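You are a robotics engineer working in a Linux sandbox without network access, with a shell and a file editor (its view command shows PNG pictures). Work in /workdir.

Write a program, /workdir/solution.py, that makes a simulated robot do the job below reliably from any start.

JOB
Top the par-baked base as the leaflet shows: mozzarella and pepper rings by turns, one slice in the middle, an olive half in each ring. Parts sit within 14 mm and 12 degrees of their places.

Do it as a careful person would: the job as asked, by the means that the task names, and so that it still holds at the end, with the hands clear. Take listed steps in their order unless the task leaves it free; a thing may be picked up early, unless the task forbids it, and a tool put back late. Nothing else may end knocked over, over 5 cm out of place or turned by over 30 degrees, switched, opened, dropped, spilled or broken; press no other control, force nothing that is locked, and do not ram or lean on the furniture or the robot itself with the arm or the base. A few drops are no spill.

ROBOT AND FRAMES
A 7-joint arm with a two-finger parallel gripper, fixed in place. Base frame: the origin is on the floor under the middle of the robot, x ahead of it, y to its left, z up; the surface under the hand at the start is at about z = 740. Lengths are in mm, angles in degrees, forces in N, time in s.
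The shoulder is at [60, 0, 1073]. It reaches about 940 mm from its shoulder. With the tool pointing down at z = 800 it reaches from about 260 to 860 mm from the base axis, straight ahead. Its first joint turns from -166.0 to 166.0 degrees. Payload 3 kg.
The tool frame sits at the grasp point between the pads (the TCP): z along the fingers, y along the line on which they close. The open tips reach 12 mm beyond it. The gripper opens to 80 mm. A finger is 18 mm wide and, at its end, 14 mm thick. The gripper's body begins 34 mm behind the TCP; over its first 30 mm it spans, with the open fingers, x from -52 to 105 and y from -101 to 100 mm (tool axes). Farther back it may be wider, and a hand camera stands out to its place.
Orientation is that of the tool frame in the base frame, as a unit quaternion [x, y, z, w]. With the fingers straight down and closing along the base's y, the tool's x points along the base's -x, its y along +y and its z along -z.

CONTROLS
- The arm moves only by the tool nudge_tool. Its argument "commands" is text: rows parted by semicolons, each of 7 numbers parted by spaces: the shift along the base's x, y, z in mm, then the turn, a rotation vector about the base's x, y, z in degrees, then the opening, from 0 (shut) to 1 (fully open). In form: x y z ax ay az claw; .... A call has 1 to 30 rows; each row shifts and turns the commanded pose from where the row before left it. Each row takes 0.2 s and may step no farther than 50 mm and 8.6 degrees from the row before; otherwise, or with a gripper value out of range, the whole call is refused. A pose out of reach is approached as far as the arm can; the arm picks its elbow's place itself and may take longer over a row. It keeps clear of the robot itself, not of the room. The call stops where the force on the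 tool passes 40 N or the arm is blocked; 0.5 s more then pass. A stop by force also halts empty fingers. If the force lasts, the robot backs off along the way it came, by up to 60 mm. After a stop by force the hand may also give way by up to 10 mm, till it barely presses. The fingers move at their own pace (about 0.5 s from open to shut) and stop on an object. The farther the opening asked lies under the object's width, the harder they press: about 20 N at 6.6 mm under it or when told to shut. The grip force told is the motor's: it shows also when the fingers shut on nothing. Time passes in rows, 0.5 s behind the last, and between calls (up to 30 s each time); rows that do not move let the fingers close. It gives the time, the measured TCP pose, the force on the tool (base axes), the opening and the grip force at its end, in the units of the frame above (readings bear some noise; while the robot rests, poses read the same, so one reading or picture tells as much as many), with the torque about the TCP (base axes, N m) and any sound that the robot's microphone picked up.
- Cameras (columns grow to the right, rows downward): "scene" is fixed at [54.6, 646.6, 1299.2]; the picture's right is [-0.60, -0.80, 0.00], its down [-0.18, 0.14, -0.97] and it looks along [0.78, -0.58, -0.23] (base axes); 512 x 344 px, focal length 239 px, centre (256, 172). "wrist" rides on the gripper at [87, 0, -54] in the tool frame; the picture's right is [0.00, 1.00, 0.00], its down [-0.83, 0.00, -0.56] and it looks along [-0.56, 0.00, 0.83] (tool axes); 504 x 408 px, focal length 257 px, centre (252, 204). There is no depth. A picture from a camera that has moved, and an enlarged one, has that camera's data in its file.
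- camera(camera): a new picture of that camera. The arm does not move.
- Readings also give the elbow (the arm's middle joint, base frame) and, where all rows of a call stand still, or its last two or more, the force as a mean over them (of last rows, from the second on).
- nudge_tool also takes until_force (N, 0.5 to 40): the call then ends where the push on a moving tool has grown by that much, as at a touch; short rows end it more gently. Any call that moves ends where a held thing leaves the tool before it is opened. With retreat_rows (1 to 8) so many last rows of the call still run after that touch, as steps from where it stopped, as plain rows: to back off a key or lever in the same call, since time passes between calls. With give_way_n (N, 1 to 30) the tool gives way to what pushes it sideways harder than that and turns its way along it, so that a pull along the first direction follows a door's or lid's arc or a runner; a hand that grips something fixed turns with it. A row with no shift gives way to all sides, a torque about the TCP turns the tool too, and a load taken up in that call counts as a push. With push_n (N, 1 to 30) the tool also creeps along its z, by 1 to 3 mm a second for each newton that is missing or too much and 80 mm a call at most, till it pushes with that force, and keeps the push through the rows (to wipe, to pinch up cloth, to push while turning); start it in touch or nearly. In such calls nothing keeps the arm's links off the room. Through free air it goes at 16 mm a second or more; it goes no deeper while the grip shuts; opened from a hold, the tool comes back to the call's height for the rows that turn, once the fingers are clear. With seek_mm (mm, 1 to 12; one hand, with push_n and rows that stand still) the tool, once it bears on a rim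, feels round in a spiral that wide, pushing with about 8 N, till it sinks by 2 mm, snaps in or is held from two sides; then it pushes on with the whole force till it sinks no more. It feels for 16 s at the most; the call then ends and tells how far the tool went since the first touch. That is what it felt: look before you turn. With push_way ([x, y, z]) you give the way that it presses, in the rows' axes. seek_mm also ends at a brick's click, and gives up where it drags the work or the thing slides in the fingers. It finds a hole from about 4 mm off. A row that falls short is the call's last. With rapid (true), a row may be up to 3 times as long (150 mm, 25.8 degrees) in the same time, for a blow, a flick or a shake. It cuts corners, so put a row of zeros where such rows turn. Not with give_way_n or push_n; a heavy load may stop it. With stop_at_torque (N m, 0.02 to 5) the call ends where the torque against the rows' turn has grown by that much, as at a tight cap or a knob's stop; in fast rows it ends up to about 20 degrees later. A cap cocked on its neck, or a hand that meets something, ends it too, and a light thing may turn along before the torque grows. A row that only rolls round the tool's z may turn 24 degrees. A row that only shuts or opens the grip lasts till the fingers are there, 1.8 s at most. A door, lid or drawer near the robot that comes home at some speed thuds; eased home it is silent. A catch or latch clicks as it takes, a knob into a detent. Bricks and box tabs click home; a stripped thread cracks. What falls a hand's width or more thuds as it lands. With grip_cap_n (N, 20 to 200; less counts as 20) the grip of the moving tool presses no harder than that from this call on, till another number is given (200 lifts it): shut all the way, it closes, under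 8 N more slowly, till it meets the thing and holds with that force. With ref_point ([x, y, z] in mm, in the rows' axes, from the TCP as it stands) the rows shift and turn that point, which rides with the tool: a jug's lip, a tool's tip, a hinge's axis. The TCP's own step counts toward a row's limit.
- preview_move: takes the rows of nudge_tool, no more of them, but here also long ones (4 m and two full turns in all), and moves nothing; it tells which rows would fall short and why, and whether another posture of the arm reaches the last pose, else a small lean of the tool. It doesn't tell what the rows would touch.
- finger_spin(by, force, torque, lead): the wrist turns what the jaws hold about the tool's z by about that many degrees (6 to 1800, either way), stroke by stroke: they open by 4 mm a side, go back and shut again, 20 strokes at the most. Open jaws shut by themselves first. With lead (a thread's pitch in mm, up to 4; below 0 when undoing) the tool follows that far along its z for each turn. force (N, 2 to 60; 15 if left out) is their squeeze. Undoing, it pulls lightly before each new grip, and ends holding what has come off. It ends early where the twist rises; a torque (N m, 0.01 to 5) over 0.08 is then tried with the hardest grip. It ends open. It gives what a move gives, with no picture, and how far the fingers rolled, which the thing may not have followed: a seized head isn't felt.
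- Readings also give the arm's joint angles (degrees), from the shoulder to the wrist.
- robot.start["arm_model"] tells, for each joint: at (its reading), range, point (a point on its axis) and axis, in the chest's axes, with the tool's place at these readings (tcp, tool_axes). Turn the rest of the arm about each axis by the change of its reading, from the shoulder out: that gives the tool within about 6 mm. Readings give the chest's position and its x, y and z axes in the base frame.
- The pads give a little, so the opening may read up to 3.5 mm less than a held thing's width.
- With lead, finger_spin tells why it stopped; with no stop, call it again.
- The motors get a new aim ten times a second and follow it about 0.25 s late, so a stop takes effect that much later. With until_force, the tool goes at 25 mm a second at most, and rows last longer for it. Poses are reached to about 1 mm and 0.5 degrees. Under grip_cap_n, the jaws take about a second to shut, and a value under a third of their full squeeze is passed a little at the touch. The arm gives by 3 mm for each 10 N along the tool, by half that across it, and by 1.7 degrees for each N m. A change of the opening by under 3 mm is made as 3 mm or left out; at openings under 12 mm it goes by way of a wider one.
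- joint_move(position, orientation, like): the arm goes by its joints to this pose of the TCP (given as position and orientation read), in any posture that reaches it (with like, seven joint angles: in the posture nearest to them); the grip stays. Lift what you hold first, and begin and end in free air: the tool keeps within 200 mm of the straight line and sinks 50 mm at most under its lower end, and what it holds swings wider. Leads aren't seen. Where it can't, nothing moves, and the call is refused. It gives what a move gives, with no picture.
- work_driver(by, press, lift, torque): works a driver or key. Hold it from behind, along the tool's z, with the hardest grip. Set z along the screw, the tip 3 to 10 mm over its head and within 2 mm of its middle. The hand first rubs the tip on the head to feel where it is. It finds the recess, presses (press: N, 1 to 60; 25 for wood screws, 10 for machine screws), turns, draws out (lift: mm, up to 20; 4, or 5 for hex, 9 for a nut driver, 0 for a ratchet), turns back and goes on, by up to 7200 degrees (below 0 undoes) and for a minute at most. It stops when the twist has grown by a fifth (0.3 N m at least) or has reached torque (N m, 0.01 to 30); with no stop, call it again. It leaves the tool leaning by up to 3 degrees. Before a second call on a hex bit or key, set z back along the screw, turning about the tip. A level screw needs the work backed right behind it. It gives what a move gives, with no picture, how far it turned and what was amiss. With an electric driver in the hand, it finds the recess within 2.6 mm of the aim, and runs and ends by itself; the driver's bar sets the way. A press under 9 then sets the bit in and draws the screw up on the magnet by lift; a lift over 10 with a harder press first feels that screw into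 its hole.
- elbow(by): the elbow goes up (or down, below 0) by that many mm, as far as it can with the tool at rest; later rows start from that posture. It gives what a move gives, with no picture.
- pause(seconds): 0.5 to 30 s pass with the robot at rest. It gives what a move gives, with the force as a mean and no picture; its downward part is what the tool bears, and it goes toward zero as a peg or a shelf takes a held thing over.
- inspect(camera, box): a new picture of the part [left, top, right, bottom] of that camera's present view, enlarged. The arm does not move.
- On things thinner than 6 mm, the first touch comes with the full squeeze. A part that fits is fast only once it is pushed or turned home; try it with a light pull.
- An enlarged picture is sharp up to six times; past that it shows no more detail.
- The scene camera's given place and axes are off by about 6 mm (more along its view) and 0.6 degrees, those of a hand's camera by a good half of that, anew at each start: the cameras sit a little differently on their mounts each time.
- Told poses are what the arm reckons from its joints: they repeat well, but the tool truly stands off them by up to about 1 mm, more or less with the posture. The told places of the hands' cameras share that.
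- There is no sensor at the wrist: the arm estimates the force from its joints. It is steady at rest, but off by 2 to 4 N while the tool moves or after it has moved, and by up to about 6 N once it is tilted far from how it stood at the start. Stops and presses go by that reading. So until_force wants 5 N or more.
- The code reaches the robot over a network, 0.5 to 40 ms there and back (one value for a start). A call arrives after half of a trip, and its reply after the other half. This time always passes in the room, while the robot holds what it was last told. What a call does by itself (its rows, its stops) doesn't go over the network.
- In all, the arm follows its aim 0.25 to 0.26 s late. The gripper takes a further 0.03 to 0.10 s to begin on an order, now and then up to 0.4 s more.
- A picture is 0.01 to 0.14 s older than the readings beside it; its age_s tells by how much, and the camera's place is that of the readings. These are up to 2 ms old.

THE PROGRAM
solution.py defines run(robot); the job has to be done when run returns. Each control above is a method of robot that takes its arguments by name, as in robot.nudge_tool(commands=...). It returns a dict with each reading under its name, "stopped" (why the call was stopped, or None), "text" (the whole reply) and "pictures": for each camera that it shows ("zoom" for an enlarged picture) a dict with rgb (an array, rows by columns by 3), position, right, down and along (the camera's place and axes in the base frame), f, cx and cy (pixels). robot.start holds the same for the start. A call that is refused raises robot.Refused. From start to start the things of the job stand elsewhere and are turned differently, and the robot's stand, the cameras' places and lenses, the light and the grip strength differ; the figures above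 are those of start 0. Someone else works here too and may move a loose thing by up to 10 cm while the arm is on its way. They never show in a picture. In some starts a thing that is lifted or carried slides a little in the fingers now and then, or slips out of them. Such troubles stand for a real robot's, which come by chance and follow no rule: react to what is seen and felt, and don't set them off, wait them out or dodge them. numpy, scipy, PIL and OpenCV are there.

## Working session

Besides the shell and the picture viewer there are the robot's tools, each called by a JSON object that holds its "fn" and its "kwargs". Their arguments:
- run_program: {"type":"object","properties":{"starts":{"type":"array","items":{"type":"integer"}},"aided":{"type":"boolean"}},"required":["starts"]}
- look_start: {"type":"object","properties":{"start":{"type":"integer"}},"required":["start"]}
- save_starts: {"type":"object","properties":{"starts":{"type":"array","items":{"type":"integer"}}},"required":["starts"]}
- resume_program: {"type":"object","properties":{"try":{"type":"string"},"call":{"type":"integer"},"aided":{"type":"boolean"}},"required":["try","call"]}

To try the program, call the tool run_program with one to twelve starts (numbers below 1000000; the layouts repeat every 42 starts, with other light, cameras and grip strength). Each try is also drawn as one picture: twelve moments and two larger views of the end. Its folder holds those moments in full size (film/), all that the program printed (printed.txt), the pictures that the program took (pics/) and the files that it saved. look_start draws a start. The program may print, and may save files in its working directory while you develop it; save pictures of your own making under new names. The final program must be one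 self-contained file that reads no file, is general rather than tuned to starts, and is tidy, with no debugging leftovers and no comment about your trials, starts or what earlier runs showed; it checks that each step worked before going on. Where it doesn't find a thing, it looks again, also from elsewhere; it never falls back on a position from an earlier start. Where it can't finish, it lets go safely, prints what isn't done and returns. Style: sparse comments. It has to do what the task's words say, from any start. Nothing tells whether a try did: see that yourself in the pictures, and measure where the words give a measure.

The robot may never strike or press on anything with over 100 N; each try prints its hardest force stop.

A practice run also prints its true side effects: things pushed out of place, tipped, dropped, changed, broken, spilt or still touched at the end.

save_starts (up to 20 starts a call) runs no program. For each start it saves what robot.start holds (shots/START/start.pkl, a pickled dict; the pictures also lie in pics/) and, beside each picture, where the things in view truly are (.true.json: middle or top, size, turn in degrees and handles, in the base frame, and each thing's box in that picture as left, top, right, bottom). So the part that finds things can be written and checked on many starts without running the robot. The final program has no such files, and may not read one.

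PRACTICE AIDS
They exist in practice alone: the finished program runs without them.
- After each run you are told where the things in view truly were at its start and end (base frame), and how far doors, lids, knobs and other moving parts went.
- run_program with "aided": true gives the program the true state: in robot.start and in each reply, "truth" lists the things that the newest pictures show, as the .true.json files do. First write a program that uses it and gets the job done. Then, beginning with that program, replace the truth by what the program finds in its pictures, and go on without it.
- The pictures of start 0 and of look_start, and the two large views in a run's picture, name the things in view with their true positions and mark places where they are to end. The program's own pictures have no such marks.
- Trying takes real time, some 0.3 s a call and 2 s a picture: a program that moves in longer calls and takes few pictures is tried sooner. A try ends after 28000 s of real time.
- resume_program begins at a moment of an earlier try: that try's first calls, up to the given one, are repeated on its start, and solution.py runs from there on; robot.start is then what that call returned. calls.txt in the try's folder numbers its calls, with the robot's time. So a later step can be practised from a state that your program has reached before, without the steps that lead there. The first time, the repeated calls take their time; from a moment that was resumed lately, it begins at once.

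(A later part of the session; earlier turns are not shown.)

```bash
cd /workdir; cat src/a_vision.py src/b_world.py
```

```text
"""Tops a pizza base as its leaflet shows: slices, then pepper rings, then an olive half in each ring.

Lengths are in mm and angles in degrees, in the robot's base frame unless noted.
"""
import itertools
from dataclasses import dataclass, field, replace

import cv2
import numpy as np
from scipy.ndimage import gaussian_filter1d, map_coordinates
from scipy.optimize import least_squares
from scipy.spatial.transform import Rotation

TABLE = 740.0
TRAY_FLOOR, TRAY_RIM = TABLE + 4, TABLE + 11
BOARD, SAUCE, CRUST = TABLE + 12, TABLE + 19, TABLE + 27
BOARD_RADIUS, BASE_RADIUS, SAUCE_RADIUS = 142.0, 130.0, 112.0
TRAY_HALF, TRAY_CORNER, RIM_WIDTH = np.array([135.0, 95.0]), 16.0, 3.5
LEAFLET_HALF_WIDTH, LEAFLET_LEAN = 255.0, 0.58
PATTERN_RADIUS = 76.0
UP = np.array([0.0, 0.0, 1.0])


def heading(angle):
    angle = np.radians(angle)
    return np.stack([np.cos(angle), np.sin(angle), 0 * angle], -1)


def azimuth(p):
    return float(np.degrees(np.arctan2(p[1], p[0])))


def wrap(angle, period=360.0):
    return (angle + period / 2) % period - period / 2


def spacing(a, b):
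    return np.hypot(a[..., 0] - b[..., 0], a[..., 1] - b[..., 1])


def turn(yaw):
    return np.stack([heading(yaw), heading(yaw + 90.0), UP], -1)


def lathe(a, b, profile, count=48):
    ring = heading(np.arange(count) * 360.0 / count) * [a, b, 0]
    return np.concatenate([ring * scale + UP * z for scale, z in profile])


def ring_radius(angle):
    """Outer radius of a pepper ring, a rounded square with a corner at angle 0."""
    side = np.abs(heading(angle + 45.0)[..., :2])
    return 22.7 / np.sum(side ** 3.3, -1) ** (1 / 3.3)


def ring_hull():
    angles = np.arange(48) * 7.5
    rim = heading(angles) * ring_radius(angles)[:, None]
    return np.concatenate([rim * scale + UP * z for scale, z in ((0.965, 2.2), (0.99, 7.4))])


def tray_hull():
    arcs = heading(np.arange(36) * 10.0 + 5)
    return arcs * TRAY_CORNER + np.sign(arcs) * [*(TRAY_HALF - TRAY_CORNER), 0] + UP * (TRAY_RIM - TABLE - 1)


def greenness(r, g, b):
    return (2 * g - r - b) / (r + g + b + 30)


def darkness(r, g, b):
    return -np.log(np.maximum(r, g) + 12)


def greyness(r, g, b):
    return np.log((b + 8) / (r + 8))


def paleness(r, g, b):
    return np.log(b + 12) + 1.5 * greyness(r, g, b)


def blackness(r, g, b):
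    high = np.maximum(r, g)
    return darkness(r, g, b) - 1.2 * (high - np.minimum(np.minimum(r, g), b)) / (high + 20)


def redness(r, g, b):
    return (r - g - 0.5 * np.maximum(g - b, 0)) / (r + 20)


@dataclass(frozen=True, eq=False)
class Kind:
    """A sort of thing: its hull as it shows, a colour score that is higher inside it, and its symmetry."""
    name: str
    radius: float
    height: float
    hull: np.ndarray
    score: object
    contrast: float
    period: float = 0.0


DOME = [(1, 0)] + [(abs(np.cos(a)) ** 1.15, 3.5 + 6.7 * np.sin(a)) for a in np.radians(np.arange(0, 91, 10))]
SLICE = Kind("mozzarella slice", 23, 10, lathe(23.1, 23.1, [(1, 1.6), (1, 8)]), paleness, 0.11)
RING = Kind("pepper ring", 26, 9, ring_hull(), greenness, 0.08, 90.0)
OLIVE = Kind("olive half", 11.5, 10, lathe(10.95, 8.35, DOME), blackness, 0.2, 180.0)
TRAYS = (Kind("white tray", 135, 11, tray_hull(), greyness, 0.06, 180.0),
         Kind("black tray", 135, 11, tray_hull(), darkness, 0.14, 180.0))
BASE = Kind("base", SAUCE_RADIUS, 0, lathe(SAUCE_RADIUS, SAUCE_RADIUS, [(1, 1.5)], 96), redness, 0.1)
TOPPINGS = (SLICE, RING, OLIVE)


@dataclass(eq=False)
class Thing:
    """A thing whose underside's middle is at pos and rises by slope (mm per mm along x and y).

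    Height and slope follow from what it rests on, unless they were measured.
    """
    kind: Kind
    pos: np.ndarray
    yaw: float = 0.0
    slope: np.ndarray = field(default_factory=lambda: np.zeros(3))
    seen: float = 0.0
    match: float = 0.0
    swell: float = 0.0
    doubt: float = np.inf
    measured: bool = False

    def axes(self):
        steepness = np.linalg.norm(self.slope) + 1e-9
        lean = np.cross(self.slope, UP) * np.arctan(steepness) / steepness
        return Rotation.from_rotvec(lean).as_matrix() @ turn(self.yaw)

    def local(self, points):
        return (points - self.pos) @ turn(self.yaw)


class View:
    """A picture with its camera, corrected by mount (a shift in mm and a turn in degrees, camera axes)."""

    def __init__(self, picture, mount=np.zeros(6), hidden_by=()):
        self.picture, self.hidden_by = picture, hidden_by
        told = np.array([picture["right"], picture["down"], picture["along"]], float).T
        self.origin = np.array(picture["position"], float) + told @ mount[:3]
        self.axes = told @ Rotation.from_rotvec(mount[3:], degrees=True).as_matrix()
        self.f = float(picture["f"])
        self.centre = np.array([picture["cx"], picture["cy"]], float) - 0.5
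        self.scores = {}

    def project(self, points):
        d = (points - self.origin) @ self.axes
        return self.centre + self.f * d[..., :2] / np.maximum(d[..., 2:], 1.0)

    def scale(self, point):
        return self.f / max((point - self.origin) @ self.axes[:, 2], 1.0)

    def at_height(self, point, z):
        ray = point - self.origin
        return self.origin + ray * (z - self.origin[2]) / ray[2]

    def image(self, score):
        if score not in self.scores:
            rgb = cv2.GaussianBlur(np.asarray(self.picture["rgb"], np.float32), (0, 0), 0.6)
            image = score(*cv2.split(rgb)).astype(np.float32)
            for solid in self.hidden_by:
                cv2.fillConvexPoly(image, cv2.convexHull(self.project(solid).round().astype(np.int32)), np.nan)
            self.scores[score] = image
        return self.scores[score]

    def sample(self, score, pixels):
        """The score at these pixels; NaN outside the picture and behind the fingers."""
        return map_coordinates(self.image(score), [pixels[..., 1], pixels[..., 0]], order=1, cval=np.nan)

    def read(self, score, points):
        return self.sample(score, self.project(points))


def outline(view, thing, count):
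    """Evenly spaced points on the thing's silhouette, and their outward normals in the picture."""
    points = thing.pos + thing.kind.hull @ thing.axes().T
    level = view.origin + (points - view.origin) * (
        (thing.pos[2] - view.origin[2]) / (points[:, 2:] - view.origin[2]))
    order = cv2.convexHull(level[:, :2].astype(np.float32), returnPoints=False)[:, 0]
    order = np.append(order, order[0])
    length = np.append(0, np.cumsum(spacing(level[order[1:]], level[order[:-1]])))

    def along(values, shift=0.0):
        at = (np.arange(count) + shift) * length[-1] / count % length[-1]
        return np.stack([np.interp(at, length, column) for column in values[order].T], -1)

    tangent = view.project(along(level, 0.5)) - view.project(along(level, -0.5))
    normal = tangent[:, ::-1] * [1, -1] / np.maximum(np.linalg.norm(tangent, axis=1, keepdims=True), 1e-6)
    if np.sum(normal * (view.project(along(level)) - view.project(thing.pos))) < 0:
        normal = -normal
    return along(points), normal


def find_edges(view, score, pixels, normal, reach, width):
    """Offset and height of the strongest falling edge along each normal, and whether the spot is in sight."""
    steps = np.arange(-int(4 * reach / width) - 12, int(4 * reach / width) + 13) * width / 4
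    profile = view.sample(score, pixels[:, None] + steps[:, None] * normal[:, None])
    profile = gaussian_filter1d(profile, 2.0, axis=1, truncate=2.0, mode="nearest")
    fall, steps = profile[:, :-8] - profile[:, 8:], steps[4:-4]
    in_sight = np.isfinite(fall[:, len(steps) // 2])
    fall = np.nan_to_num(fall)
    peak = (fall >= np.roll(fall, 1, 1)) & (fall >= np.roll(fall, -1, 1)) & (np.abs(steps) <= reach + width / 2)
    best = np.argmax(fall * peak / (1 + 0.5 * (steps / reach) ** 2), axis=1)
    return steps[best], (fall * peak)[np.arange(len(best)), best], in_sight


def compare(view, thing, reach, count):
    """The silhouette against the picture's edges, point by point and in mm.

    Gives what each change (shifts, tips, turn, swell) does there, the miss, a pixel's size, and what shows.
    """
    points, normal = outline(view, thing, count)
    pixels, levers = view.project(points), (points - thing.pos) / thing.kind.radius
    motions = np.stack(np.broadcast_arrays(*np.eye(3), levers[:, :1] * UP - levers[:, 2:] * heading(0.0),
                                           levers[:, 1:2] * UP - levers[:, 2:] * heading(90.0),
                                           np.cross(thing.axes()[:, 2], levers)))
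    gains = np.sum((view.project(points + motions) - pixels) * normal, axis=-1)
    scale = float(np.median(np.clip(np.hypot(*gains[:2]), 0.2, None)))
    offset, height, in_sight = find_edges(
        view, thing.kind.score, pixels, normal, max(reach * scale, 1.5), max(1.3, 0.5 * scale))
    return (np.vstack([gains / scale, np.ones(count)]).T, offset / scale, np.full(count, 1 / scale),
            in_sight, in_sight & (height > thing.kind.contrast))


def fit(view, thing, reaches=(6, 3, 2, 1.5), count=64, slack=0.6, anchor=0.0, more_views=()):
    """Shifts and turns the thing until its silhouette lies on the edges in the picture.

    Edges may be off by slack. The anchor holds it back in the directions that the picture leaves open.
    With more views its height and slope are fitted too.
    """
    kind, start = thing.kind, thing
    thing = replace(thing, swell=0.0)
    stiffness = np.diag([0.02 + anchor] * 2 + [0.1 if more_views else 1e9] * 3
                        + [0.002 + anchor if kind.period else 1e9, 1.5])
    for reach in reaches:
        rows, miss, pixel, in_sight, strong = map(
            np.concatenate, zip(*(compare(v, thing, reach, count) for v in (view, *more_views))))
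        limit = slack + 0.5 * pixel.mean()
        moved = np.array([*(thing.pos - start.pos), 0, 0, np.radians(thing.yaw - start.yaw) * kind.radius, 0])
        step = np.append(np.zeros(6), thing.swell)
        for spread in np.geomspace(max(reach, limit), limit * 0.7, 5):
            weight = strong / (1 + ((miss - rows @ step) / spread) ** 2) ** 2
            step = np.linalg.solve((rows.T * weight) @ rows + stiffness, (rows.T * weight) @ miss - anchor * moved)
        good = strong & (np.abs(miss - rows @ step) < limit)
        thing = replace(thing, pos=thing.pos + [*step[:2], 0], yaw=thing.yaw + np.degrees(step[5] / kind.radius),
                        swell=step[6], seen=in_sight.mean(), match=good.mean())
        if more_views:
            thing.pos[2] += step[2]
            thing.slope = np.clip(thing.slope + np.append(step[3:5], 0) / kind.radius, -1.5, 1.5)
    return replace(thing, doubt=np.linalg.norm(thing.pos - view.origin) ** 2 / (
        view.origin[2] - thing.pos[2]) / max(thing.match, 0.05) ** 2 / np.sqrt(view.f))


def triangulate(views, part):
    """The pose on which views from several sides agree, whatever the part rests on."""
    slopes = [part.slope, *(0.5 * heading(np.arange(4) * 90.0) + part.slope)]
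    yaws = part.yaw + np.arange(0, part.kind.period or 1, 45 if part.kind is RING else 60)
    return max((fit(views[0], replace(part, slope=slope, yaw=yaw, measured=True), (10, 8, 6, 4, 3, 2, 1.5),
                    more_views=views[1:]) for slope in slopes for yaw in yaws), key=lambda t: t.match)


def fit_any_yaw(view, thing):
    turns = np.arange(0, thing.kind.period or 1, 45 if thing.kind is OLIVE else 30)
    return max((fit(view, replace(thing, yaw=thing.yaw + t)) for t in turns), key=lambda t: t.match)


def grid(centre, yaw, half_x, half_y, pitch):
    """Level points round centre; rows run along yaw, columns to its left."""
    x, y = (np.arange(-int(half / pitch), int(half / pitch) + 1) * pitch for half in (half_x, half_y))
    return centre + x[:, None, None] * heading(float(yaw)) + y[None, :, None] * heading(yaw + 90.0)


def area_mean(image, mask):
    """Mean of the image's known values under the mask at every place, and the share that is known."""
    known, kernel = np.isfinite(image).astype(np.float32), (mask / mask.sum()).astype(np.float32)
    total, share = (cv2.filter2D(a, -1, kernel, borderType=cv2.BORDER_CONSTANT)
                    for a in (np.nan_to_num(image).astype(np.float32), known))
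    return total / np.maximum(share, 1e-3), share


def find_base(view):
    """The sauce disc, wherever within reach it is, or None."""
    points = grid(UP * SAUCE, 0.0, 1050, 1050, 5)
    red = np.clip((view.read(redness, points) - 0.2) / 0.15, 0, 1)
    red[(points - view.origin) @ view.axes[:, 2] < 30] = np.nan
    r = np.linalg.norm(grid(np.zeros(3), 0.0, 150, 150, 5), axis=-1)
    inside, share = area_mean(red, r < SAUCE_RADIUS - 5)
    outside, _ = area_mean(red, (r > SAUCE_RADIUS + 12) & (r < 150))
    rating = (inside - 1.5 * outside) * np.sqrt(np.clip(share, 0, 1)) * (np.hypot(*points.T[:2]).T < 900)
    best = np.unravel_index(np.argmax(rating), rating.shape)
    if rating[best] < 0.35:
        return None
    return fit_base(view, Thing(BASE, points[best]))


def fit_base(view, base):
    return fit(view, base, (25, 10, 6, 5), 96, slack=3.0, anchor=0.05)


def find_leaflet(view, base):
    """The direction in which the leaflet stands behind the base, and a point on its foot, or None."""
    centre, best = base.pos * [1, 1, 0] + UP * (TABLE + 1), (0.015, None, None)
    for yaw in azimuth(base.pos) + np.arange(-35, 35.1, 1.0):
        strip = view.read(greyness, grid(centre + 200 * heading(yaw), yaw, 56, 160, 2))
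        rise = np.clip(np.nan_to_num(strip[3:] - strip[:-3]), -0.12, 0.12)
        rise = (rise.mean(axis=1) - 0.3 * rise.std(axis=1)) * np.linspace(1, 0.7, len(rise))
        if rise.max() > best[0]:
            best = (rise.max(), yaw, 147.0 + 2 * np.argmax(rise))
    _, yaw, distance = best
    if yaw is None:
        return None
    across = np.arange(-170, 171, 4.0)
    for reach in (8, 3):
        points = centre + distance * heading(yaw) + across[:, None] * heading(yaw + 90)
        toward = view.project(points - heading(yaw)) - view.project(points)
        px = np.linalg.norm(toward, axis=1)
        offset, height, _ = find_edges(view, greyness, view.project(points), toward / px[:, None], reach, 1.5)
        line = least_squares(lambda k: (k[0] + k[1] * across / 100 - offset / px) * (height > 0.05),
                             [0.0, 0.0], loss="soft_l1", f_scale=0.5).x
        distance, yaw = distance - line[0], yaw + np.degrees(line[1] / 100)
    return yaw, centre + distance * heading(yaw)


def fit_tray(view, tray, reaches=(10, 7, 5.5), anchor=0.0):
    return fit(view, tray, reaches, 160, slack=1.0, anchor=anchor)


def find_tray(view, centre, yaw):
    """The tray that lies near centre, turned roughly by yaw, or None."""
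    x, y, _ = np.abs(grid(np.zeros(3), 0.0, 150, 111, 3)).transpose(2, 0, 1)
    depth = np.maximum(x - TRAY_HALF[0], y - TRAY_HALF[1])
    found = []
    for kind in TRAYS:
        best = (-np.inf,)
        for angle in yaw + np.arange(-40, 41, 4.0):
            points = grid(centre * [1, 1, 0] + UP * TRAY_RIM, angle, 290, 250, 3)
            score = view.read(kind.score, points)
            score = np.clip(score - np.nanmedian(score), -2 * kind.contrast, 5 * kind.contrast)
            inside, share = area_mean(score, (depth < -1) & (depth > -14))
            rating = (inside - area_mean(score, (depth > 1) & (depth < 12))[0]) * (share > 0.5) * share
            at = np.unravel_index(np.argmax(rating), rating.shape)
            best = max(best, (rating[at], angle, tuple(points[at][:2])))
        found.append(fit_tray(view, Thing(kind, np.array([*best[2], TABLE]), best[1])))
    white, black = found
    tray = black if black.match > 0.7 or black.match > white.match else white
    return tray if tray.match > 0.5 else None


def box_distance(points, tray, corner):
    over = np.abs(tray.local(points)[..., :2]) - TRAY_HALF + corner
    return np.linalg.norm(np.maximum(over, 0), axis=-1) + np.minimum(over.max(axis=-1), 0) - corner


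def near_end(tray):
    """The direction along the tray toward the robot."""
    return tray.yaw + 180 * (heading(tray.yaw) @ tray.pos > 0)


def shift(things, motion):
    for thing in things:
        thing.pos = thing.pos + motion


def part_distance(points, part):
    x, y, _ = np.moveaxis(part.local(points), -1, 0)
    r = np.hypot(x, y)
    if part.kind is RING:
        return np.abs(r - ring_radius(np.degrees(np.arctan2(y, x))) + 2.6) - 2.6
    if part.kind is OLIVE:
        return r - (r + 1e-5) / np.hypot(x / 11.5 + 1e-6, y / 9.0)
    return r - part.kind.radius


def spot_candidates(view, kind, points, pitch):
    """Points of the grid round which the score falls outward as it does at a part of this kind."""
    inner, outer, spread = {SLICE: (14, 30, 1), RING: (21, 35, 7), OLIVE: (5, 17, 5)}[kind]
    image = view.read(kind.score, points).astype(np.float32)
    known = np.isfinite(image)
    size = 2 * int(spread / pitch / 2 + 0.5) + 1
    high = cv2.dilate(np.where(known, image, np.float32(-9)), np.ones((size, size), np.uint8))
    low = np.where(known, image, np.float32(9))
    rating = np.zeros_like(image)
    for way in heading(np.arange(12) * 30.0)[:, :2]:
        fall = (np.roll(high, np.round(way * inner / pitch).astype(int), (0, 1))
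                - np.roll(low, np.round(way * outer / pitch).astype(int), (0, 1)))
        rating += np.clip(fall / kind.contrast - 0.5, 0, 2) / 24
    rating = cv2.GaussianBlur(rating, (0, 0), 3 / pitch)
    size = 2 * int(0.7 * kind.radius / pitch) + 1
    peaks = (rating > 0.42) & (rating >= cv2.dilate(rating, np.ones((size, size), np.uint8)))
    return points[peaks][np.argsort(-rating[peaks])[:16]]


def has_colour(view, part):
    """Whether the part's upper side has the colour of its kind."""
    kind = part.kind
    angles = np.arange(24) * 15.0
    radii = ring_radius(angles) - 2.5 if kind is RING else kind.radius * np.tile([0.2, 0.4, 0.55], 8)
    top = part.pos + (heading(angles) * radii[:, None] + UP * (kind.height - 2)) @ part.axes().T
    red, green = view.read(redness, top), view.read(greenness, top)
    if np.isfinite(red).sum() < 6:
        return False
    if kind is RING:
        return np.nanmedian(green) > 0.1
    if kind is SLICE:
        return np.nanpercentile(red, 75) < 0.22 and np.nanpercentile(green, 35) < 0.1
    return (np.nanmedian(red) < 0.3 and np.nanmedian(green) < 0.1
            and np.nanpercentile(view.read(darkness, top), 75) > np.nanpercentile(view.image(darkness)[::4], 10) + 0.6)


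def lies_under_ring(view, part):
    rim = part.pos + heading(np.arange(24) * 15.0) * 0.85 * part.kind.radius + UP * part.kind.height
    return part.kind is SLICE and np.mean(view.read(greenness, rim) > 0.15) > 0.15 and has_colour(view, part)


class World:
    """What is known of the base, the leaflet, the trays and the toppings."""

    def __init__(self, base, facing, leaflet):
        self.base, self.facing, self.leaflet = base, facing, leaflet
        self.pattern_yaw = facing
        self.trays, self.parts = [], []

    def point(self, ahead, left):
        return self.base.pos + ahead * heading(self.facing) + left * heading(self.facing + 90)

    def solids(self, without=()):
        """The height of each solid's top, its middle and radius, and the signed distance from its footprint."""
        base = self.base.pos
        yield BOARD, base, BOARD_RADIUS, lambda p: spacing(p, base) - BOARD_RADIUS
        yield SAUCE, base, BASE_RADIUS, lambda p: spacing(p, base) - BASE_RADIUS
        yield CRUST, base, BASE_RADIUS, lambda p: np.maximum(
            spacing(p, base) - BASE_RADIUS, SAUCE_RADIUS - spacing(p, base))
        for tray in self.trays:
            if tray not in without:
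                yield TRAY_FLOOR, tray.pos, 166, lambda p, t=tray: box_distance(p, t, 0)
                yield TRAY_RIM, tray.pos, 166, lambda p, t=tray: np.maximum(
                    box_distance(p, t, 0), -box_distance(p, t, TRAY_CORNER) - RIM_WIDTH)
        for part in self.parts:
            if part not in without:
                top = part.pos[2] + part.kind.height + np.linalg.norm(part.slope) * part.kind.radius * 0.7
                yield top, part.pos, part.kind.radius, lambda p, t=part: part_distance(p, t)

    def load(self, tray):
        """The tray and the parts on it."""
        return [tray] + [part for part in self.parts if box_distance(part.pos, tray, 0) < 0]

    def heights(self, points, without=()):
        level = np.full(points.shape[:-1], TABLE)
        for top, middle, radius, distance in self.solids(without):
            if spacing(points, middle).min() < radius:
                level = np.where((distance(points) < 0) & (top > level), top, level)
        return level

    def leaflet_distance(self, points):
        d = (points - self.leaflet) @ turn(self.facing)
        return np.maximum(LEAFLET_LEAN * d[..., 2] - d[..., 0], np.abs(d[..., 1]) - LEAFLET_HALF_WIDTH)

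    def clearance(self, points, without=(), gap=1.0, far=12.0):
        """Level distance of each point from what reaches up to within gap of it, told up to far."""
        room = np.where(points[..., 2] < TABLE + gap, -far, np.minimum(self.leaflet_distance(points), far))
        for top, middle, radius, distance in self.solids(without):
            near = points[..., 2] < top + gap
            near[near] = spacing(points[near], middle) < radius + far
            room[near] = np.minimum(room[near], distance(points[near]))
        return room

    def settle(self, view, part, without=()):
        """The part moved along its line of sight to where it would come to rest."""
        kind = part.kind
        disc = grid(np.zeros(3), 0.0, kind.radius, kind.radius, kind.radius / 8).reshape(-1, 3)
        outer = spacing(disc, np.zeros(3)) / kind.radius
        foot = disc[(outer < (0.55 if kind is OLIVE else 0.82)) & (outer > (0.66 if kind is RING else -1))]
        middle = part.pos + UP * kind.height / 2

        def under(z):
            pos = view.at_height(middle, z + kind.height / 2) * [1, 1, 0]
            return pos + UP * z, self.heights(pos + foot, without)

        for z in (TRAY_FLOOR, SAUCE, TABLE, BOARD, SAUCE + SLICE.height):
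            pos, level = under(z)
            if np.all(level == z):
                return replace(part, pos=pos, slope=np.zeros(3))
        slopes = grid(np.zeros(3), 0.0, 0.6, 0.6, 0.04).reshape(-1, 3)
        z = part.pos[2]
        for _ in range(4):
            pos, level = under(z)
            rest = np.max(level - 0.85 * slopes @ foot.T, axis=1) + np.linalg.norm(slopes, axis=1)
            best = np.argmin(rest)
            z += 0.7 * (rest[best] - z)
        return replace(part, pos=under(z)[0], slope=slopes[best] * 0.85)

    def is_perched(self, part, without=()):
        """Whether the ground round the part is uneven, so that it may lie aslant."""
        circle = part.pos + 1.1 * part.kind.radius * heading(np.arange(12) * 30.0)
        return np.ptp(self.heights(circle, [part, *without])) > 0

    def fit_resting(self, view, part, without):
        for _ in range(2):
            resting = self.settle(view, part, without)
            if abs(resting.pos[2] - part.pos[2]) < 0.5 and np.allclose(resting.slope, part.slope, atol=0.03):
                break
            part = fit(view, resting)
        return part

    def locate(self, view, part, without=()):
        """The part fitted to the picture and resting on what is under it."""
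        found = fit(view, part)
        steady = found.match > 0.6 * found.seen and spacing(found.pos, part.pos) < 3
        if part.measured and steady and self.is_perched(part):
            return found
        found.measured = False
        if found.match < 0.8 * found.seen and found.kind.period:
            found = fit_any_yaw(view, found)
        found = self.fit_resting(view, found, without)
        if 0.3 < found.match < 0.75 * found.seen and has_colour(view, found) and self.is_perched(found, without):
            for spot in found.pos + 0.3 * part.kind.radius * heading(np.arange(6) * 60.0):
                other = fit(view, self.settle(view, replace(found, pos=spot), without))
                found = max(found, self.fit_resting(view, other, without), key=lambda t: t.match)
        return found

    def hidden_by_leaflet(self, view, points):
        rays = view.origin + (points - view.origin) * np.array([0.5, 0.75, 0.9, 1.0])[:, None, None]
        return (self.leaflet_distance(rays) < 4).any(axis=0)

    def update(self, view, missing=None):
        """Takes in a picture: refines the known parts, forgets those that are gone and adds new ones.

        Parts of a kind that is missing are also looked for in heaps, where only half of their outline shows.
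        """
        for part in list(self.parts):
            self.review(view, part)
        points = grid(self.point(-50, 0), self.facing, 310, 560, 2)
        points[..., 2] = np.where(spacing(points, self.base.pos) < BASE_RADIUS + 5, SAUCE, TRAY_FLOOR) + 5
        in_view = np.isfinite(view.read(redness, points)) & (spacing(points, view.origin) < 1.8 * (
            view.origin[2] - points[..., 2]))
        if not in_view.any():
            return
        rows, columns = np.nonzero(in_view)
        points = points[rows.min():rows.max() + 1, columns.min():columns.max() + 1]
        for kind in (RING, SLICE, OLIVE):
            spots = spot_candidates(view, kind, points, 2)
            guesses = [Thing(kind, spot - UP * 5) for spot in spots[~self.hidden_by_leaflet(view, spots)]]
            for guess in guesses:
                if not self.is_known(view, guess, 9):
                    part = self.locate(view, fit(view, guess, (8, 4)))
                    self.admit(view, part, max(0.6, 0.72 * part.seen), 9)
            if kind is missing:
                self.sift(view, guesses)

    def sift(self, view, guesses):
        """Tries places round each guess for parts that overlap."""
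        for guess in guesses:
            shifts = heading(np.arange(8) * 45.0) * 0.6 * guess.kind.radius
            tries = [fit(view, replace(guess, pos=guess.pos + shift, yaw=30.0 * i), (10, 6, 3, 2))
                     for i, shift in enumerate(shifts)]
            for part in sorted(tries, key=lambda t: -t.match):
                if part.match > 0.35 and not self.is_known(view, part, 4.5):
                    self.admit(view, self.locate(view, part), 0.45 if guess.kind is SLICE else 0.55, 4.5)

    def admit(self, view, part, least_match, apart):
        if (part.match > least_match and abs(part.swell) < 0.8 + 0.5 / view.scale(part.pos)
                and has_colour(view, part) and not self.is_known(view, part, apart)):
            trace("   new", part.kind.name, part.pos.round(1), part.slope.round(2), "m%.2f sw%.1f" % (part.match, part.swell), apart) if CLOCK[0] > 45 else 0  #T
            self.parts.append(part)

    def is_known(self, view, found, within):
        return any(part.kind is found.kind and spacing(view.at_height(found.pos, part.pos[2]), part.pos) < within
                   for part in self.parts)

    def review(self, view, part):
        above = [p for p in self.parts if p.pos[2] >= part.pos[2] - 0.5]
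        drop, away = view.origin[2] - part.pos[2], spacing(view.origin, part.pos)
        if away > 1.8 * drop or np.isnan(view.read(redness, part.pos + UP * 5 + 5 * np.eye(3))).all():
            return
        found = self.locate(view, part, above)
        moved = spacing(found.pos, part.pos) > 2.5 + 0.01 * np.hypot(drop, away)
        if found.match > 0.55 and has_colour(view, found):
            if moved or found.doubt < 1.3 * part.doubt:
                vars(part).update(vars(found))
        elif (found.seen > 0.8 and away < 1.3 * drop and not lies_under_ring(view, part)
              and (moved or found.match < 0.3 or not has_colour(view, found))):
            trace("   gone", part.kind.name, part.pos.round(1), "m%.2f" % found.match, moved, has_colour(view, found))  #T
            self.parts.remove(part)

    def places(self, kind):
        """Where the leaflet wants the parts of a kind."""
        start = self.pattern_yaw + (45 if kind is SLICE else 0)
        spots = [self.base.pos + PATTERN_RADIUS * heading(start + 90.0 * k) for k in range(4)]
        return [Thing(kind, spot, self.pattern_yaw + 90) for spot in spots + [self.base.pos] * (kind is SLICE)]

    def occupant(self, place, shift, angle):
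        """The part that lies flat at a place, within that shift and angle, or None."""
        kind = place.kind
        return next((part for part in self.parts if part.kind is kind and spacing(part.pos, place.pos) < shift
                     and abs(part.pos[2] - SAUCE) < 1 and np.isfinite(part.doubt)
                     and (not kind.period or abs(wrap(part.yaw - place.yaw, kind.period)) < angle)), None)
```

```bash
cd /workdir; cat src/c_arm.py src/d_plan.py; ./acc_show.sh 038_start143 330 620 170
```

```text
CLOCK = [0.0]  #T
def trace(*a): open("trace.txt", "a").write("%5.1f " % CLOCK[0] + " ".join(map(str, a)) + "\n")  #T
SHOULDER = np.array([60.0, 0.0, 1073.0])
MAX_STRETCH = 714.0
YAW_RANGE = (-105.0, 192.0)
CAMERA, CAMERA_ALONG = np.array([87.0, 0.0, -54.0]), np.array([-0.56, 0.0, 0.83])
TIP, FINGER_HALF_WIDTH, FINGER_THICKNESS, FULL_OPENING = 12.3, 9.0, 14.0, 80.0
HAND = np.array([*itertools.product((-52, 0, 40), np.linspace(-101, 101, 13), (-34, -75)),
                 *itertools.product((70, 105), (-25, 0, 25), (-36, -90))], float)


def attitude(yaw, tilt):
    """Tool axes for fingers that point down and lean by tilt toward yaw; they close across that direction."""
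    angles = np.stack(np.broadcast_arrays(yaw, 180.0 - np.asarray(tilt)), -1)
    return Rotation.from_euler("ZY", angles, degrees=True).as_matrix()


def placed(points, position, axes):
    return position[..., None, :] + points @ np.swapaxes(axes, -1, -2)


def stretch(position, axes):
    """Distance from the shoulder to the wrist joint."""
    along = axes[..., 2]
    d = position - 207 * along - SHOULDER
    axial = np.sum(d * along, -1)
    return np.hypot(axial, np.linalg.norm(d - axial[..., None] * along, axis=-1) - 88)


def wrist_angle(yaw, position):
    return yaw - np.degrees(np.arctan2(position[..., 1], position[..., 0]))


class Arm:
    def __init__(self, robot):
        self.robot = robot
        self.opening = FULL_OPENING
        self.keep_out = None
        self.sag = 0.0
        self.take(robot.start)

    def take(self, reading):
        self.reading = reading
        CLOCK[0] = reading["time"]  #T
        self.position = np.array(reading["position"], float) - UP * self.sag
        self.axes = Rotation.from_quat(reading["orientation"]).as_matrix()
        middle = azimuth(self.position) + np.mean(YAW_RANGE)
        self.yaw = middle + wrap(azimuth(self.axes[:, 1]) - 90 - middle)
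        self.tilt = float(np.degrees(np.arctan2(self.axes[:, 2] @ heading(self.yaw), -self.axes[2, 2])))

    def allow_for(self, sag):
        """From now on the tool is taken to stand that much lower than the arm tells."""
        self.sag = sag
        self.take(self.reading)

    def fingers(self):
        """Convex pieces that cover the fingers."""
        tip = list(itertools.product((-10.5, 10.5), (-0.3, 16), (-10, 13.3)))
        link = [*itertools.product((-11, 11), (6, 19), (-6,)), *itertools.product((-14, 14), (10, 32), (-36,))]
        return [placed((np.array(piece) + [0, self.reading["opening"] / 2, 0]) * [1, side, 1], self.position, self.axes)
                for piece in (tip, link) for side in (1, -1)]

    def send(self, steps, **options):
        claw = self.opening / FULL_OPENING
        rows = "; ".join(" ".join(f"{value:.4f}" for value in (*step, claw)) for step in steps)
        self.take(self.robot.nudge_tool(commands=rows, **options))
        return self.reading["stopped"]

    def set_jaws(self, opening, **options):
        self.opening = opening
        self.send(np.zeros((2, 6)), **options)

    def path(self, position, yaw, tilt, step):
        """Rows that swing round the base to the pose, drawn in where it is out of reach or near the leaflet."""
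        ends = [[np.hypot(*p[:2]), azimuth(p), p[2], y, t]
                for p, y, t in ((self.position, self.yaw, self.tilt), (position, yaw, tilt))]
        radius, bearing, z, yaws, tilts = np.linspace(*ends, 150).T.copy()
        axes = attitude(yaws, tilts)
        for _ in range(200):
            points = heading(bearing) * radius[:, None] + UP * z[:, None]
            too_far = stretch(points, axes) > MAX_STRETCH + 2
            if self.keep_out:
                too_far |= self.keep_out(placed(HAND, points, axes)).min(axis=1) < 2
            if not too_far.any():
                break
            radius[too_far] -= 1.5
        points[0] = self.position
        effort = np.maximum(np.linalg.norm(np.diff(points, axis=0), axis=1) / step,
                            np.hypot(np.diff(yaws), np.diff(tilts)) / 7.8)
        effort = np.append(0, np.cumsum(effort + 1e-9))
        marks = np.linspace(0, effort[-1], int(np.ceil(effort[-1])) + 1)
        way = np.stack([np.interp(marks, effort, column) for column in (*points.T, yaws, tilts)], -1)
        turns = Rotation.from_matrix([self.axes, *attitude(way[1:, 3], way[1:, 4])])
        return np.hstack([np.diff(way[:, :3], axis=0), (turns[1:] * turns[:-1].inv()).as_rotvec(degrees=True)])

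    def move(self, position, yaw=None, tilt=None, opening=None, step=45.0, **options):
        """Goes to the pose; returns why it was stopped, or None."""
        if opening is not None:
            self.opening = opening
        rows = self.path(position, self.yaw if yaw is None else yaw, self.tilt if tilt is None else tilt, step)
        rows = np.vstack([rows, np.zeros(6)])
        for first in range(0, len(rows), 30):
            stopped = self.send(rows[first:first + 30], **options)
            if stopped:
                trace("   STOP", stopped, self.position, position.round(1), self.reading["contact_force"])  #T
                return stopped
        return None

    def rise(self, z, step=25.0):
        """Goes straight up to that height, also through stops for a part that seems to have left the fingers."""
        goal, yaw, tilt = self.position * [1, 1, 0] + UP * z, self.yaw, self.tilt
        for _ in range(3):
            if self.position[2] > z - 3 or not self.move(goal, yaw, tilt, step=step):
                return

    def aim(self, point, yaw, tilt, distance, opening=FULL_OPENING):
        """Puts the camera at that distance from the point, looking at it."""
        position = point - attitude(yaw, tilt) @ (CAMERA + distance * CAMERA_ALONG)
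        yaw += np.clip(wrist_angle(yaw, position), *YAW_RANGE) - wrist_angle(yaw, position)
        self.move(position, yaw, tilt, opening)


TILTS = (0, -5, -10, -15, -20, -25, -30, -35, -40, 5, 10)
RIM_OPENING = 18.0


@dataclass
class Grip:
    """A tool pose and the openings with which it takes a part."""
    position: np.ndarray
    yaw: float
    tilt: float
    wide: float
    shut: float
    cost: float


def finger_points(narrow, wide):
    """Points on both fingers, in tool axes, as they sweep between two openings."""
    narrow, wide = (np.asarray(opening, float)[..., None] / 2 for opening in (narrow, wide))
    face = [(x, share, 0, TIP) for x in np.linspace(-1, 1, 5) for share in np.linspace(0, 1, 5)]
    flank = [(x, share, flare, z) for x in (-1, 1) for share in (0, 0.5, 1)
             for flare, z in ((0, 7), (0, 1), (3, -8), (12, -24))]
    x, share, flare, z = np.array(face + flank).T
    y = narrow + share * (wide + FINGER_THICKNESS + flare - narrow)
    finger = np.stack(np.broadcast_arrays(x * FINGER_HALF_WIDTH, y, z), -1)
    return np.concatenate([finger, finger * [1, -1, 1]], axis=-2)


def tip_depth(tilt):
    return TIP * np.cos(np.radians(tilt)) + FINGER_HALF_WIDTH * np.abs(np.sin(np.radians(tilt)))


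def pose_cost(world, arm, position, yaw, tilt):
    """How awkward these tool poses are; infinite where the arm can't take them or the hand would touch something."""
    axes, wrist = attitude(yaw, tilt), wrist_angle(yaw, position)
    reach = stretch(position, axes)
    cost = 0.04 * np.maximum(reach - 695, 0) + 0.003 * np.abs(wrist - 20) + 0.002 * np.abs(yaw - arm.yaw)
    fine = (reach < MAX_STRETCH) & (wrist > YAW_RANGE[0]) & (wrist < YAW_RANGE[1])
    fine[fine] = world.clearance(placed(HAND, position[fine], axes[fine]), gap=3).min(axis=-1) > 5
    return np.where(fine, cost, np.inf)


def crowding(room, wanted):
    return np.where(room > 1.0, 4 * (np.maximum(wanted - room, 0) / wanted) ** 2, np.inf)


def holds(part):
    """Ways to take a part: yaw, shift along the pads, width there, wide and shut opening, and cost."""
    if part.kind is SLICE:
        return [(yaw, 0, 46, wide, 43, cost)
                for yaw in np.arange(0, 180, 7.5) for wide, cost in ((57, 0), (53, 0.8))]
    if part.kind is RING:
        flats, corners = part.yaw + np.array([45, 135]), part.yaw + np.array([0, 90])
        return ([(yaw, along, 45.4, wide, 42, cost + abs(along) / 8) for yaw in flats
                 for along in (0, -4, 4, -8, 8) for wide, cost in ((58, 0), (53, 0.8))]
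                + [(yaw, 0, 52, wide, 47.5, cost) for yaw in corners for wide, cost in ((62, 2.0), (58, 2.6))])
    ways = []
    for skew in np.arange(-75, 91, 7.5):
        width = 2 * np.hypot(*(heading(skew)[:2] * [9, 11.5]))
        ways += [(part.yaw + skew, along, width, width + extra, width - 4.2,
                  cost + abs(along) / 5 + 0.3 * (skew != 0) + abs(skew) / 60 + 0.5 * (abs(skew) > 16))
                 for along in (0, -2.5, 2.5) for extra, cost in ((10, 0), (6, 0.6))]
    return ways


def plan_grip(world, arm, part, shunned=(), without=()):
    """The best grip on a part whose fingers and hand are clear of everything else, or None."""
    tilts = TILTS if part.kind is not OLIVE or part.slope.any() else TILTS[:7]
    lifts = (2.0, 3.5) if not part.slope.any() else (0.0, 2.0, 3.5, 5.5)
    yaw, along, width, wide, shut, cost, half_turns, tilt, lift = np.array(
        [(*way, *rest) for way in holds(part) for rest in itertools.product((-1, 0, 1), tilts, lifts)], float).T
    middle = azimuth(part.pos) + np.mean(YAW_RANGE)
    yaw = middle + wrap(yaw - middle, 180) + 180 * half_turns
    axes = attitude(yaw, tilt)
    corner = FINGER_HALF_WIDTH - np.minimum(FINGER_HALF_WIDTH, 1.7 / np.tan(np.radians(np.abs(tilt) + 0.01)))
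    pad = np.stack([np.sign(tilt) * corner, 0 * tilt, TIP + 0 * tilt], -1)
    offset = heading(yaw) * along[:, None]
    position = part.pos + offset - np.einsum("nij,nj->ni", axes, pad)
    position[:, 2] = part.pos[2] + offset @ part.slope + lift + tip_depth(tilt)
    level_tilt = tilt - np.degrees(np.arctan(heading(yaw) @ part.slope))
    cost = (cost + np.abs(lift - 2) * 0.8 + np.abs(level_tilt) * (0.12 if part.kind is OLIVE else 0.035)
            + 0.05 * np.maximum(level_tilt, 0) + 12 * np.abs(heading(yaw + 90) @ part.slope))
    for bad_yaw in shunned:
        cost += 1.2 * (np.abs(wrap(yaw - bad_yaw, 180)) < 20)
    wrist = wrist_angle(yaw, position)
    live = np.flatnonzero((stretch(position, axes) < MAX_STRETCH) & (wrist > YAW_RANGE[0]) & (wrist < YAW_RANGE[1]))
    best = None
    for batch in np.array_split(live[np.argsort(cost[live])], len(live) // 300 + 1):
        if not len(batch) or best and cost[batch[0]] > best.cost:
            break
        fingers = placed(finger_points(width[batch], wide[batch]), position[batch], axes[batch])
        total = (cost[batch] + crowding(world.clearance(fingers, [part, *without]).min(axis=1), 5.0)
                 + pose_cost(world, arm, position[batch], yaw[batch], tilt[batch]))
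        i = batch[np.argmin(total)]
        if total.min() < (best.cost if best else np.inf):
            best = Grip(position[i], yaw[i], tilt[i], wide[i], shut[i], total.min())
    return best


@dataclass
class Held:
    """A part in the fingers: its place in tool axes, its yaw from the tool's, and the tilt that keeps it level."""
    kind: Kind
    offset: np.ndarray
    yaw: float
    level: float
    grip: Grip

    @property
    def tilt(self):
        return float(np.clip(self.level, min(TILTS), max(TILTS)))

    def is_square(self):
        """Whether the pads lie on its flat sides, so that its yaw can be trusted."""
        return not self.kind.period or abs(wrap(self.yaw - 45 * (self.kind is RING), self.kind.period)) < 20

    def is_askew(self):
        return not self.is_square() or abs(self.level - self.tilt) > 15

    def thing(self, arm):
        return Thing(self.kind, arm.position + arm.axes @ self.offset, arm.yaw + self.yaw,
                     heading(arm.yaw) * np.tan(np.radians(np.clip(arm.tilt - self.level, -70, 70))))


def plan_release(world, arm, held, place):
    """The tool's position and yaw that let the part down at the place from as low as the fingers can go, or None."""
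    turns = np.arange(-180, 180, held.kind.period or 7.5)
    middle = azimuth(place.pos) + np.mean(YAW_RANGE)
    yaw, drop = np.array([*itertools.product(middle + wrap(place.yaw - held.yaw + turns - middle),
                                             np.arange(2.5, 19, 1.5))]).T
    tilt = np.full(len(yaw), held.tilt)
    axes = attitude(yaw, tilt)
    overhang = held.kind.radius * np.sin(np.radians(abs(held.level - held.tilt)))
    position = place.pos + UP * (drop[:, None] + overhang) - axes @ held.offset
    fingers = placed(finger_points(held.grip.shut, held.grip.wide + 2), position, axes)
    swings_round = (np.abs(yaw - arm.yaw) > 20) * (spacing(arm.position, place.pos) < 30)
    cost = (0.4 * drop + 4 * swings_round + crowding(world.clearance(fingers, gap=2.0).min(axis=1), 4.0)
            + pose_cost(world, arm, position, yaw, tilt))
    best = np.argmin(cost)
    return (position[best], yaw[best]) if np.isfinite(cost[best]) else None


def plan_push(world, arm, part):
    """Start, end, yaw and tilt of a stroke of the shut fingers that slides a part into the open, or None.

    A ring is dragged from inside, other parts are pushed from behind.
    """
    kind, best = part.kind, (-10.0, None)
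    top = part.pos[2] + kind.height
    travel = np.linspace(0, 36, 8) if kind is RING else np.linspace(-12, 14, 8) - kind.radius
    fingers = (finger_points(0, 0) - UP * TIP) * [1.2, 1.1, 1]
    middle = azimuth(part.pos) + np.mean(YAW_RANGE)
    for way in np.arange(0, 360, 15.0):
        ahead = part.pos + UP + heading(way) * np.linspace(0, kind.radius + 8, 5)[:, None]
        room = world.clearance(ahead, [part], 0, 60)
        if room[1:].min() <= min(room[0], kind.radius) or room[-1] < room[0] + 2:
            continue
        tips = part.pos + heading(way) * travel[:, None]
        yaws = (part.yaw + np.add.outer([45, 135, 225, 315], [0, -5, 5, -10, 10]).ravel() if kind is RING
                else way + np.array([0, 180]))
        for tilt, yaw in itertools.product(TILTS, middle + wrap(yaws - middle)):
            axes = attitude(yaw, tilt)
            position, rating = tips - TIP * axes[:, 2], room[-1] - room[0] - 0.2 * abs(tilt)
            if rating <= best[0] or stretch(position + UP * 8, axes).max() > MAX_STRETCH:
                continue
            swept = placed(fingers, tips, axes)
            lift = UP * np.max(np.maximum(world.heights(swept, [part]) + 1.3, part.pos[2] + 3) - swept[..., 2])
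            swept, position = swept + lift, position + lift
            if swept[..., 2].min() < top - 1.2:
                gap = part_distance(swept[0, swept[0, :, 2] < top + 1], part).min()
                rating -= (8 * max(1 - gap, 0) + 99 * (gap < -0.2)
                           + pose_cost(world, arm, position, np.full(8, yaw), np.full(8, tilt)).max())
                best = max(best, (rating, (position[0], position[-1], yaw, tilt)), key=lambda b: b[0])
    return best[1]


def plan_haul(world, arm, part, tray, limit):
    """The least slide of its tray toward the robot after which a part can be got at, or None."""
    load = world.load(tray)
    for distance in np.arange(50, limit + 1, 30):
        motion = distance * heading(near_end(tray))
        shift(load, motion)
        way = plan_grip(world, arm, part) or plan_push(world, arm, part)
        shift(load, -motion)
        if way:
            return motion
    return None


def plan_rim_grip(world, arm, tray):
    """A grip on the rim at the tray's near end, or None."""
    end, middle = near_end(tray), azimuth(tray.pos) + np.mean(YAW_RANGE)
    yaws = middle + wrap(np.array([-90, 90]) + end - middle)
    across, yaw = np.array([*itertools.product(np.arange(-65, 66, 5), yaws)]).T
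    position = (tray.pos + heading(end) * (TRAY_HALF[0] - RIM_WIDTH / 2) + heading(end + 90) * across[:, None]
                + UP * (TRAY_FLOOR - TABLE + 2 + TIP))
    fingers = placed(finger_points(RIM_WIDTH, RIM_OPENING), position, attitude(yaw, 0.0))
    cost = (np.abs(across) / 40 + crowding(world.clearance(fingers, [tray]).min(axis=1), 6.0)
            + pose_cost(world, arm, position, yaw, 0 * yaw))
    i = np.argmin(cost)
    return Grip(position[i], yaw[i], 0.0, RIM_OPENING, 0.0, cost[i]) if np.isfinite(cost[i]) else None


def tray_spots(world, margin):
    return np.concatenate([grid(tray.pos + UP * (TRAY_FLOOR - TABLE), tray.yaw, *(TRAY_HALF - margin), 10)
                           for tray in world.trays]).reshape(-1, 3)


def plan_probe(world, arm):
    """The tool's position and yaw at which the shut fingers touch a bare spot of a tray's floor, or None."""
    spots = tray_spots(world, 25)
    position, yaw = spots + UP * TIP, np.array([azimuth(spot) for spot in spots])
    room = world.clearance(spots + UP * 2, far=35)
    cost = np.where(room > 20, pose_cost(world, arm, position, yaw, 0 * yaw) - 0.5 * room
                    + 0.01 * spacing(spots, world.base.pos), np.inf)
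    best = np.argmin(cost)
    return (position[best], yaw[best]) if np.isfinite(cost[best]) else None


def spare_place(world, kind, yaw):
    """A free spot on a tray for a part that is in the way."""
    spots = tray_spots(world, 45)
    own = np.array([min(world.trays, key=lambda t: spacing(t.pos, s)).kind is TRAYS[kind is SLICE] for s in spots])
    rating = world.clearance(spots + UP * 2, far=60) + 15 * own - 0.08 * np.hypot(*spots.T[:2])
    return Thing(kind, spots[np.argmax(rating)], yaw)
333.1 -> [-0.1 1.2 0. ] yaw 4.7 m1.00
338.1 pick olive [ 593.6 -258.2 744. ] yaw 79 m1.00 grip 79/0 w28/13.8 c0.2 now [-0.1 -0. ] 1.00/1.00
342.7 hand [ 0.1 1. 14.8] yaw -0.9 m0.53/0.53 sw0.0 True w16.4 F9.3
344.7 STOP stopped in row 7: the held thing left the tool; the commanded pose is now the measured one [660.3 -95.4 795.3] [660.9 -95.6 794.8] [-0.9, -0.8, 0.7]
344.7 hand [-4. 2.9 14.8] yaw -46.3 m0.17/0.36 sw-0.0 False w12.5 F0.0
348.1 new olive [672.4 -91.4 759. ] [0. 0. 0.] m0.97 sw0.3 9
363.2 examine olive [672.4 -91.4 759. ] [0. 0. 0.] -> [673.4 -94.8 764.9] [0.53 0.02 0. ] m0.84/1.00 sw0.0
365.9 push olive [673.1 -94.4 764.9] (([696.6, -94.4, 782.6]), ([670.6, -94.4, 782.6]), '0/0')
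383.3 gone olive [673.3 -95.1 764.9] m0.41 False False
383.3 new olive [651.3 -94.9 759. ] [0. 0. 0.] m0.88 sw-1.1 9
394.3 examine olive [651.3 -94.9 759. ] [0. 0. 0.] -> [647.9 -94.8 761. ] [-1.09 0.02 0. ] m0.74/1.00 sw0.4
399.0 push olive [648. -95.1 761. ] (([625.6, -95.1, 782.6]), ([651.6, -95.1, 782.6]), '0/-5')
423.8 examine olive [647.7 -94.6 761. ] [-1.09 0.02 0. ] -> [647.9 -94.8 760.6] [-1.03 -0.02 0. ] m0.74/1.00 sw0.4
426.6 push olive [647.6 -94.8 760.6] (([625.2, -94.8, 782.6]), ([651.2, -94.8, 782.6]), '0/-5')
455.8 examine olive [648. -94.8 760.6] [-1.03 -0.02 0. ] -> [648. -94.6 760.7] [-0.92 0.54 0. ] m0.76/1.00 sw0.6
460.3 pick olive [647.7 -94.1 760.7] yaw 255 m0.88 [-0.92 0.54 0. ] grip 150/-5 w33/18.5 c13.7 now [ 0.5 -0.7] 0.78/1.00
467.4 hand [ 7.7 -2.9 22. ] yaw 6.9 m0.23/0.92 sw0.5 False w19.1 F0.0
485.0 examine olive [647.6 -93.8 760.7] [-0.92 0.54 0. ] -> [647.8 -94.4 760.4] [-0.95 0.59 0. ] m0.76/1.00 sw0.7
487.0 push olive [647.8 -93.9 760.4] None
489.8 pick olive [647.8 -93.9 760.4] yaw 257 m0.94 [-0.95 0.59 0. ] grip 152/-5 w33/18.5 c15.3 now [-0.5 -0.2] 0.66/1.00
496.9 hand [ 7.2 -2.2 22.3] yaw 19.7 m0.23/0.94 sw0.3 False w18.3 F0.1
515.0 examine olive [647.7 -94.1 760.4] [-0.95 0.59 0. ] -> [647.8 -94.8 761. ] [-1.11 -0.02 0. ] m0.74/1.00 sw0.5
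519.5 push olive [648.3 -95.1 761. ] (([625.9, -95.1, 782.6]), ([651.9, -95.1, 782.6]), '-0/-5')
546.0 examine olive [647.7 -94.6 761. ] [-1.11 -0.02 0. ] -> [647.9 -94.1 760.8] [-0.92 0.63 0. ] m0.73/1.00 sw0.7
553.6 pick olive [648.1 -94. 760.8] yaw 268 m0.95 [-0.92 0.63 0. ] grip -32/-40 w32/17.7 c9.7 now [0.3 0.1] 1.00/1.00
560.8 hand [-11.5 -0.5 20.7] yaw -39.9 m0.67/0.67 sw-0.3 True w17.9 F0.1
574.0 examine olive [648.1 -93.7 760.8] [-0.92 0.63 0. ] -> [647.8 -94.7 760.8] [-1.08 -0.02 0. ] m0.73/1.00 sw0.5
576.8 push olive [647.7 -94.9 760.8] (([625.3, -94.9, 782.6]), ([651.3, -94.9, 782.6]), '0/-5')
606.2 examine olive [648.1 -94.6 760.8] [-1.08 -0.02 0. ] -> [647.8 -94.6 760.5] [-0.95 0.59 0. ] m0.74/1.00 sw0.6
608.1 push olive [648. -94.7 760.5] (([626.6, -94.7, 783.3]), ([652.6, -94.7, 783.3]), '0/-10')
```

```bash
cd /workdir; cat zoom.py; ls runs/038_start143/pics | sed -n 60,140p | tr '\n' ' '; sed -n 1,400p runs/038_start143/calls.txt | awk '$0 ~ /./' | sed -n 225,275p | cut -c1-140
```

```text
"""zoom.py out cols  run:t:x,y,z[:half_mm] ...  crops round a world point"""
import sys; sys.path.insert(0,'/workdir/dev')
from rp import *
from PIL import ImageDraw
tiles=[]
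for a in sys.argv[3:]:
    f=a.split(':'); R=Run(f[0]); t=float(f[1]); p=nums(f[2]); h=float(f[3]) if len(f)>3 else 55
    v=R.view(t); c=v.project(p); r=h*v.scale(p)
    im=Image.fromarray(v.picture['rgb']).transform((300,300),Image.EXTENT,(c[0]-r,c[1]-r,c[0]+r,c[1]+r),Image.BICUBIC)
    ImageDraw.Draw(im).text((3,3),'%s %.1f'%(f[0][-8:],min(R.P,key=lambda q:abs(q[0]-t))[0]),fill=(0,255,255)); tiles.append(im)
n=int(sys.argv[2]); out=Image.new('RGB',(300*n,300*((len(tiles)+n-1)//n)))
for i,im in enumerate(tiles): out.paste(im,(300*(i%n),300*(i//n)))
out.save(sys.argv[1])
103_wrist.png 105_wrist.json 105_wrist.png 108_wrist.json 108_wrist.png 112_wrist.json 112_wrist.png 115_wrist.json 115_wrist.png 121_wrist.json 121_wrist.png 124_wrist.json 124_wrist.png 126_wrist.json 126_wrist.png 130_wrist.json 130_wrist.png 133_wrist.json 133_wrist.png 140_wrist.json 140_wrist.png 143_wrist.json 143_wrist.png 145_wrist.json 145_wrist.png 149_wrist.json 149_wrist.png 152_wrist.json 152_wrist.png 158_wrist.json 158_wrist.png 160_wrist.json 160_wrist.png 163_wrist.json 163_wrist.png 167_wrist.json 167_wrist.png 169_wrist.json 169_wrist.png 176_wrist.json 176_wrist.png 178_wrist.json 178_wrist.png 180_wrist.json 180_wrist.png 185_wrist.json 185_wrist.png 187_wrist.json 187_wrist.png 193_wrist.json 193_wrist.png 196_wrist.json 196_wrist.png 198_wrist.json 198_wrist.png 202_wrist.json 202_wrist.png 203_zoom.json 203_zoom.png 205_wrist.json 205_wrist.png 206_zoom.json 206_zoom.png 213_wrist.json 213_wrist.png 215_wrist.json 215_wrist.png 217_wrist.json 217_wrist.png 222_wrist.json 222_wrist.png 223_zoom.json 223_zoom.png 225_wrist.json 225_wrist.png 226_zoom.json 226_zoom.png 232_wrist.json 232_wrist.png 235_wrist.json 235_wrist.png 225 286.2 s camera
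226 288.1 s nudge_tool
227 289.2 s nudge_tool
228 290.3 s nudge_tool
229 291.8 s nudge_tool
230 291.9 s camera
231 291.9 s inspect
232 294.4 s nudge_tool
233 294.4 s camera
234 294.4 s inspect
235 295.4 s nudge_tool
236 296.7 s nudge_tool
237 297.8 s nudge_tool
238 298.9 s nudge_tool
239 300.1 s nudge_tool
240 300.1 s camera
241 304.8 s nudge_tool
242 304.8 s camera
243 306.7 s nudge_tool
244 306.8 s camera
245 308.6 s nudge_tool
246 310.3 s nudge_tool
247 312.8 s nudge_tool
248 313.8 s nudge_tool
249 314.9 s nudge_tool
250 316.2 s nudge_tool
251 317.7 s nudge_tool
252 317.7 s camera
253 319.3 s nudge_tool
254 319.3 s camera
255 320.9 s nudge_tool
256 321.0 s camera
257 322.9 s nudge_tool
258 324.2 s nudge_tool
259 325.7 s nudge_tool
260 325.8 s camera
261 325.8 s inspect
262 326.9 s nudge_tool
263 326.9 s camera
264 326.9 s inspect
265 328.5 s nudge_tool
266 329.8 s nudge_tool
267 330.9 s nudge_tool
268 332.0 s nudge_tool
269 333.1 s nudge_tool
270 333.2 s camera
271 336.4 s nudge_tool
272 336.5 s camera
273 338.1 s nudge_tool
274 338.1 s camera
275 340.1 s nudge_tool
```

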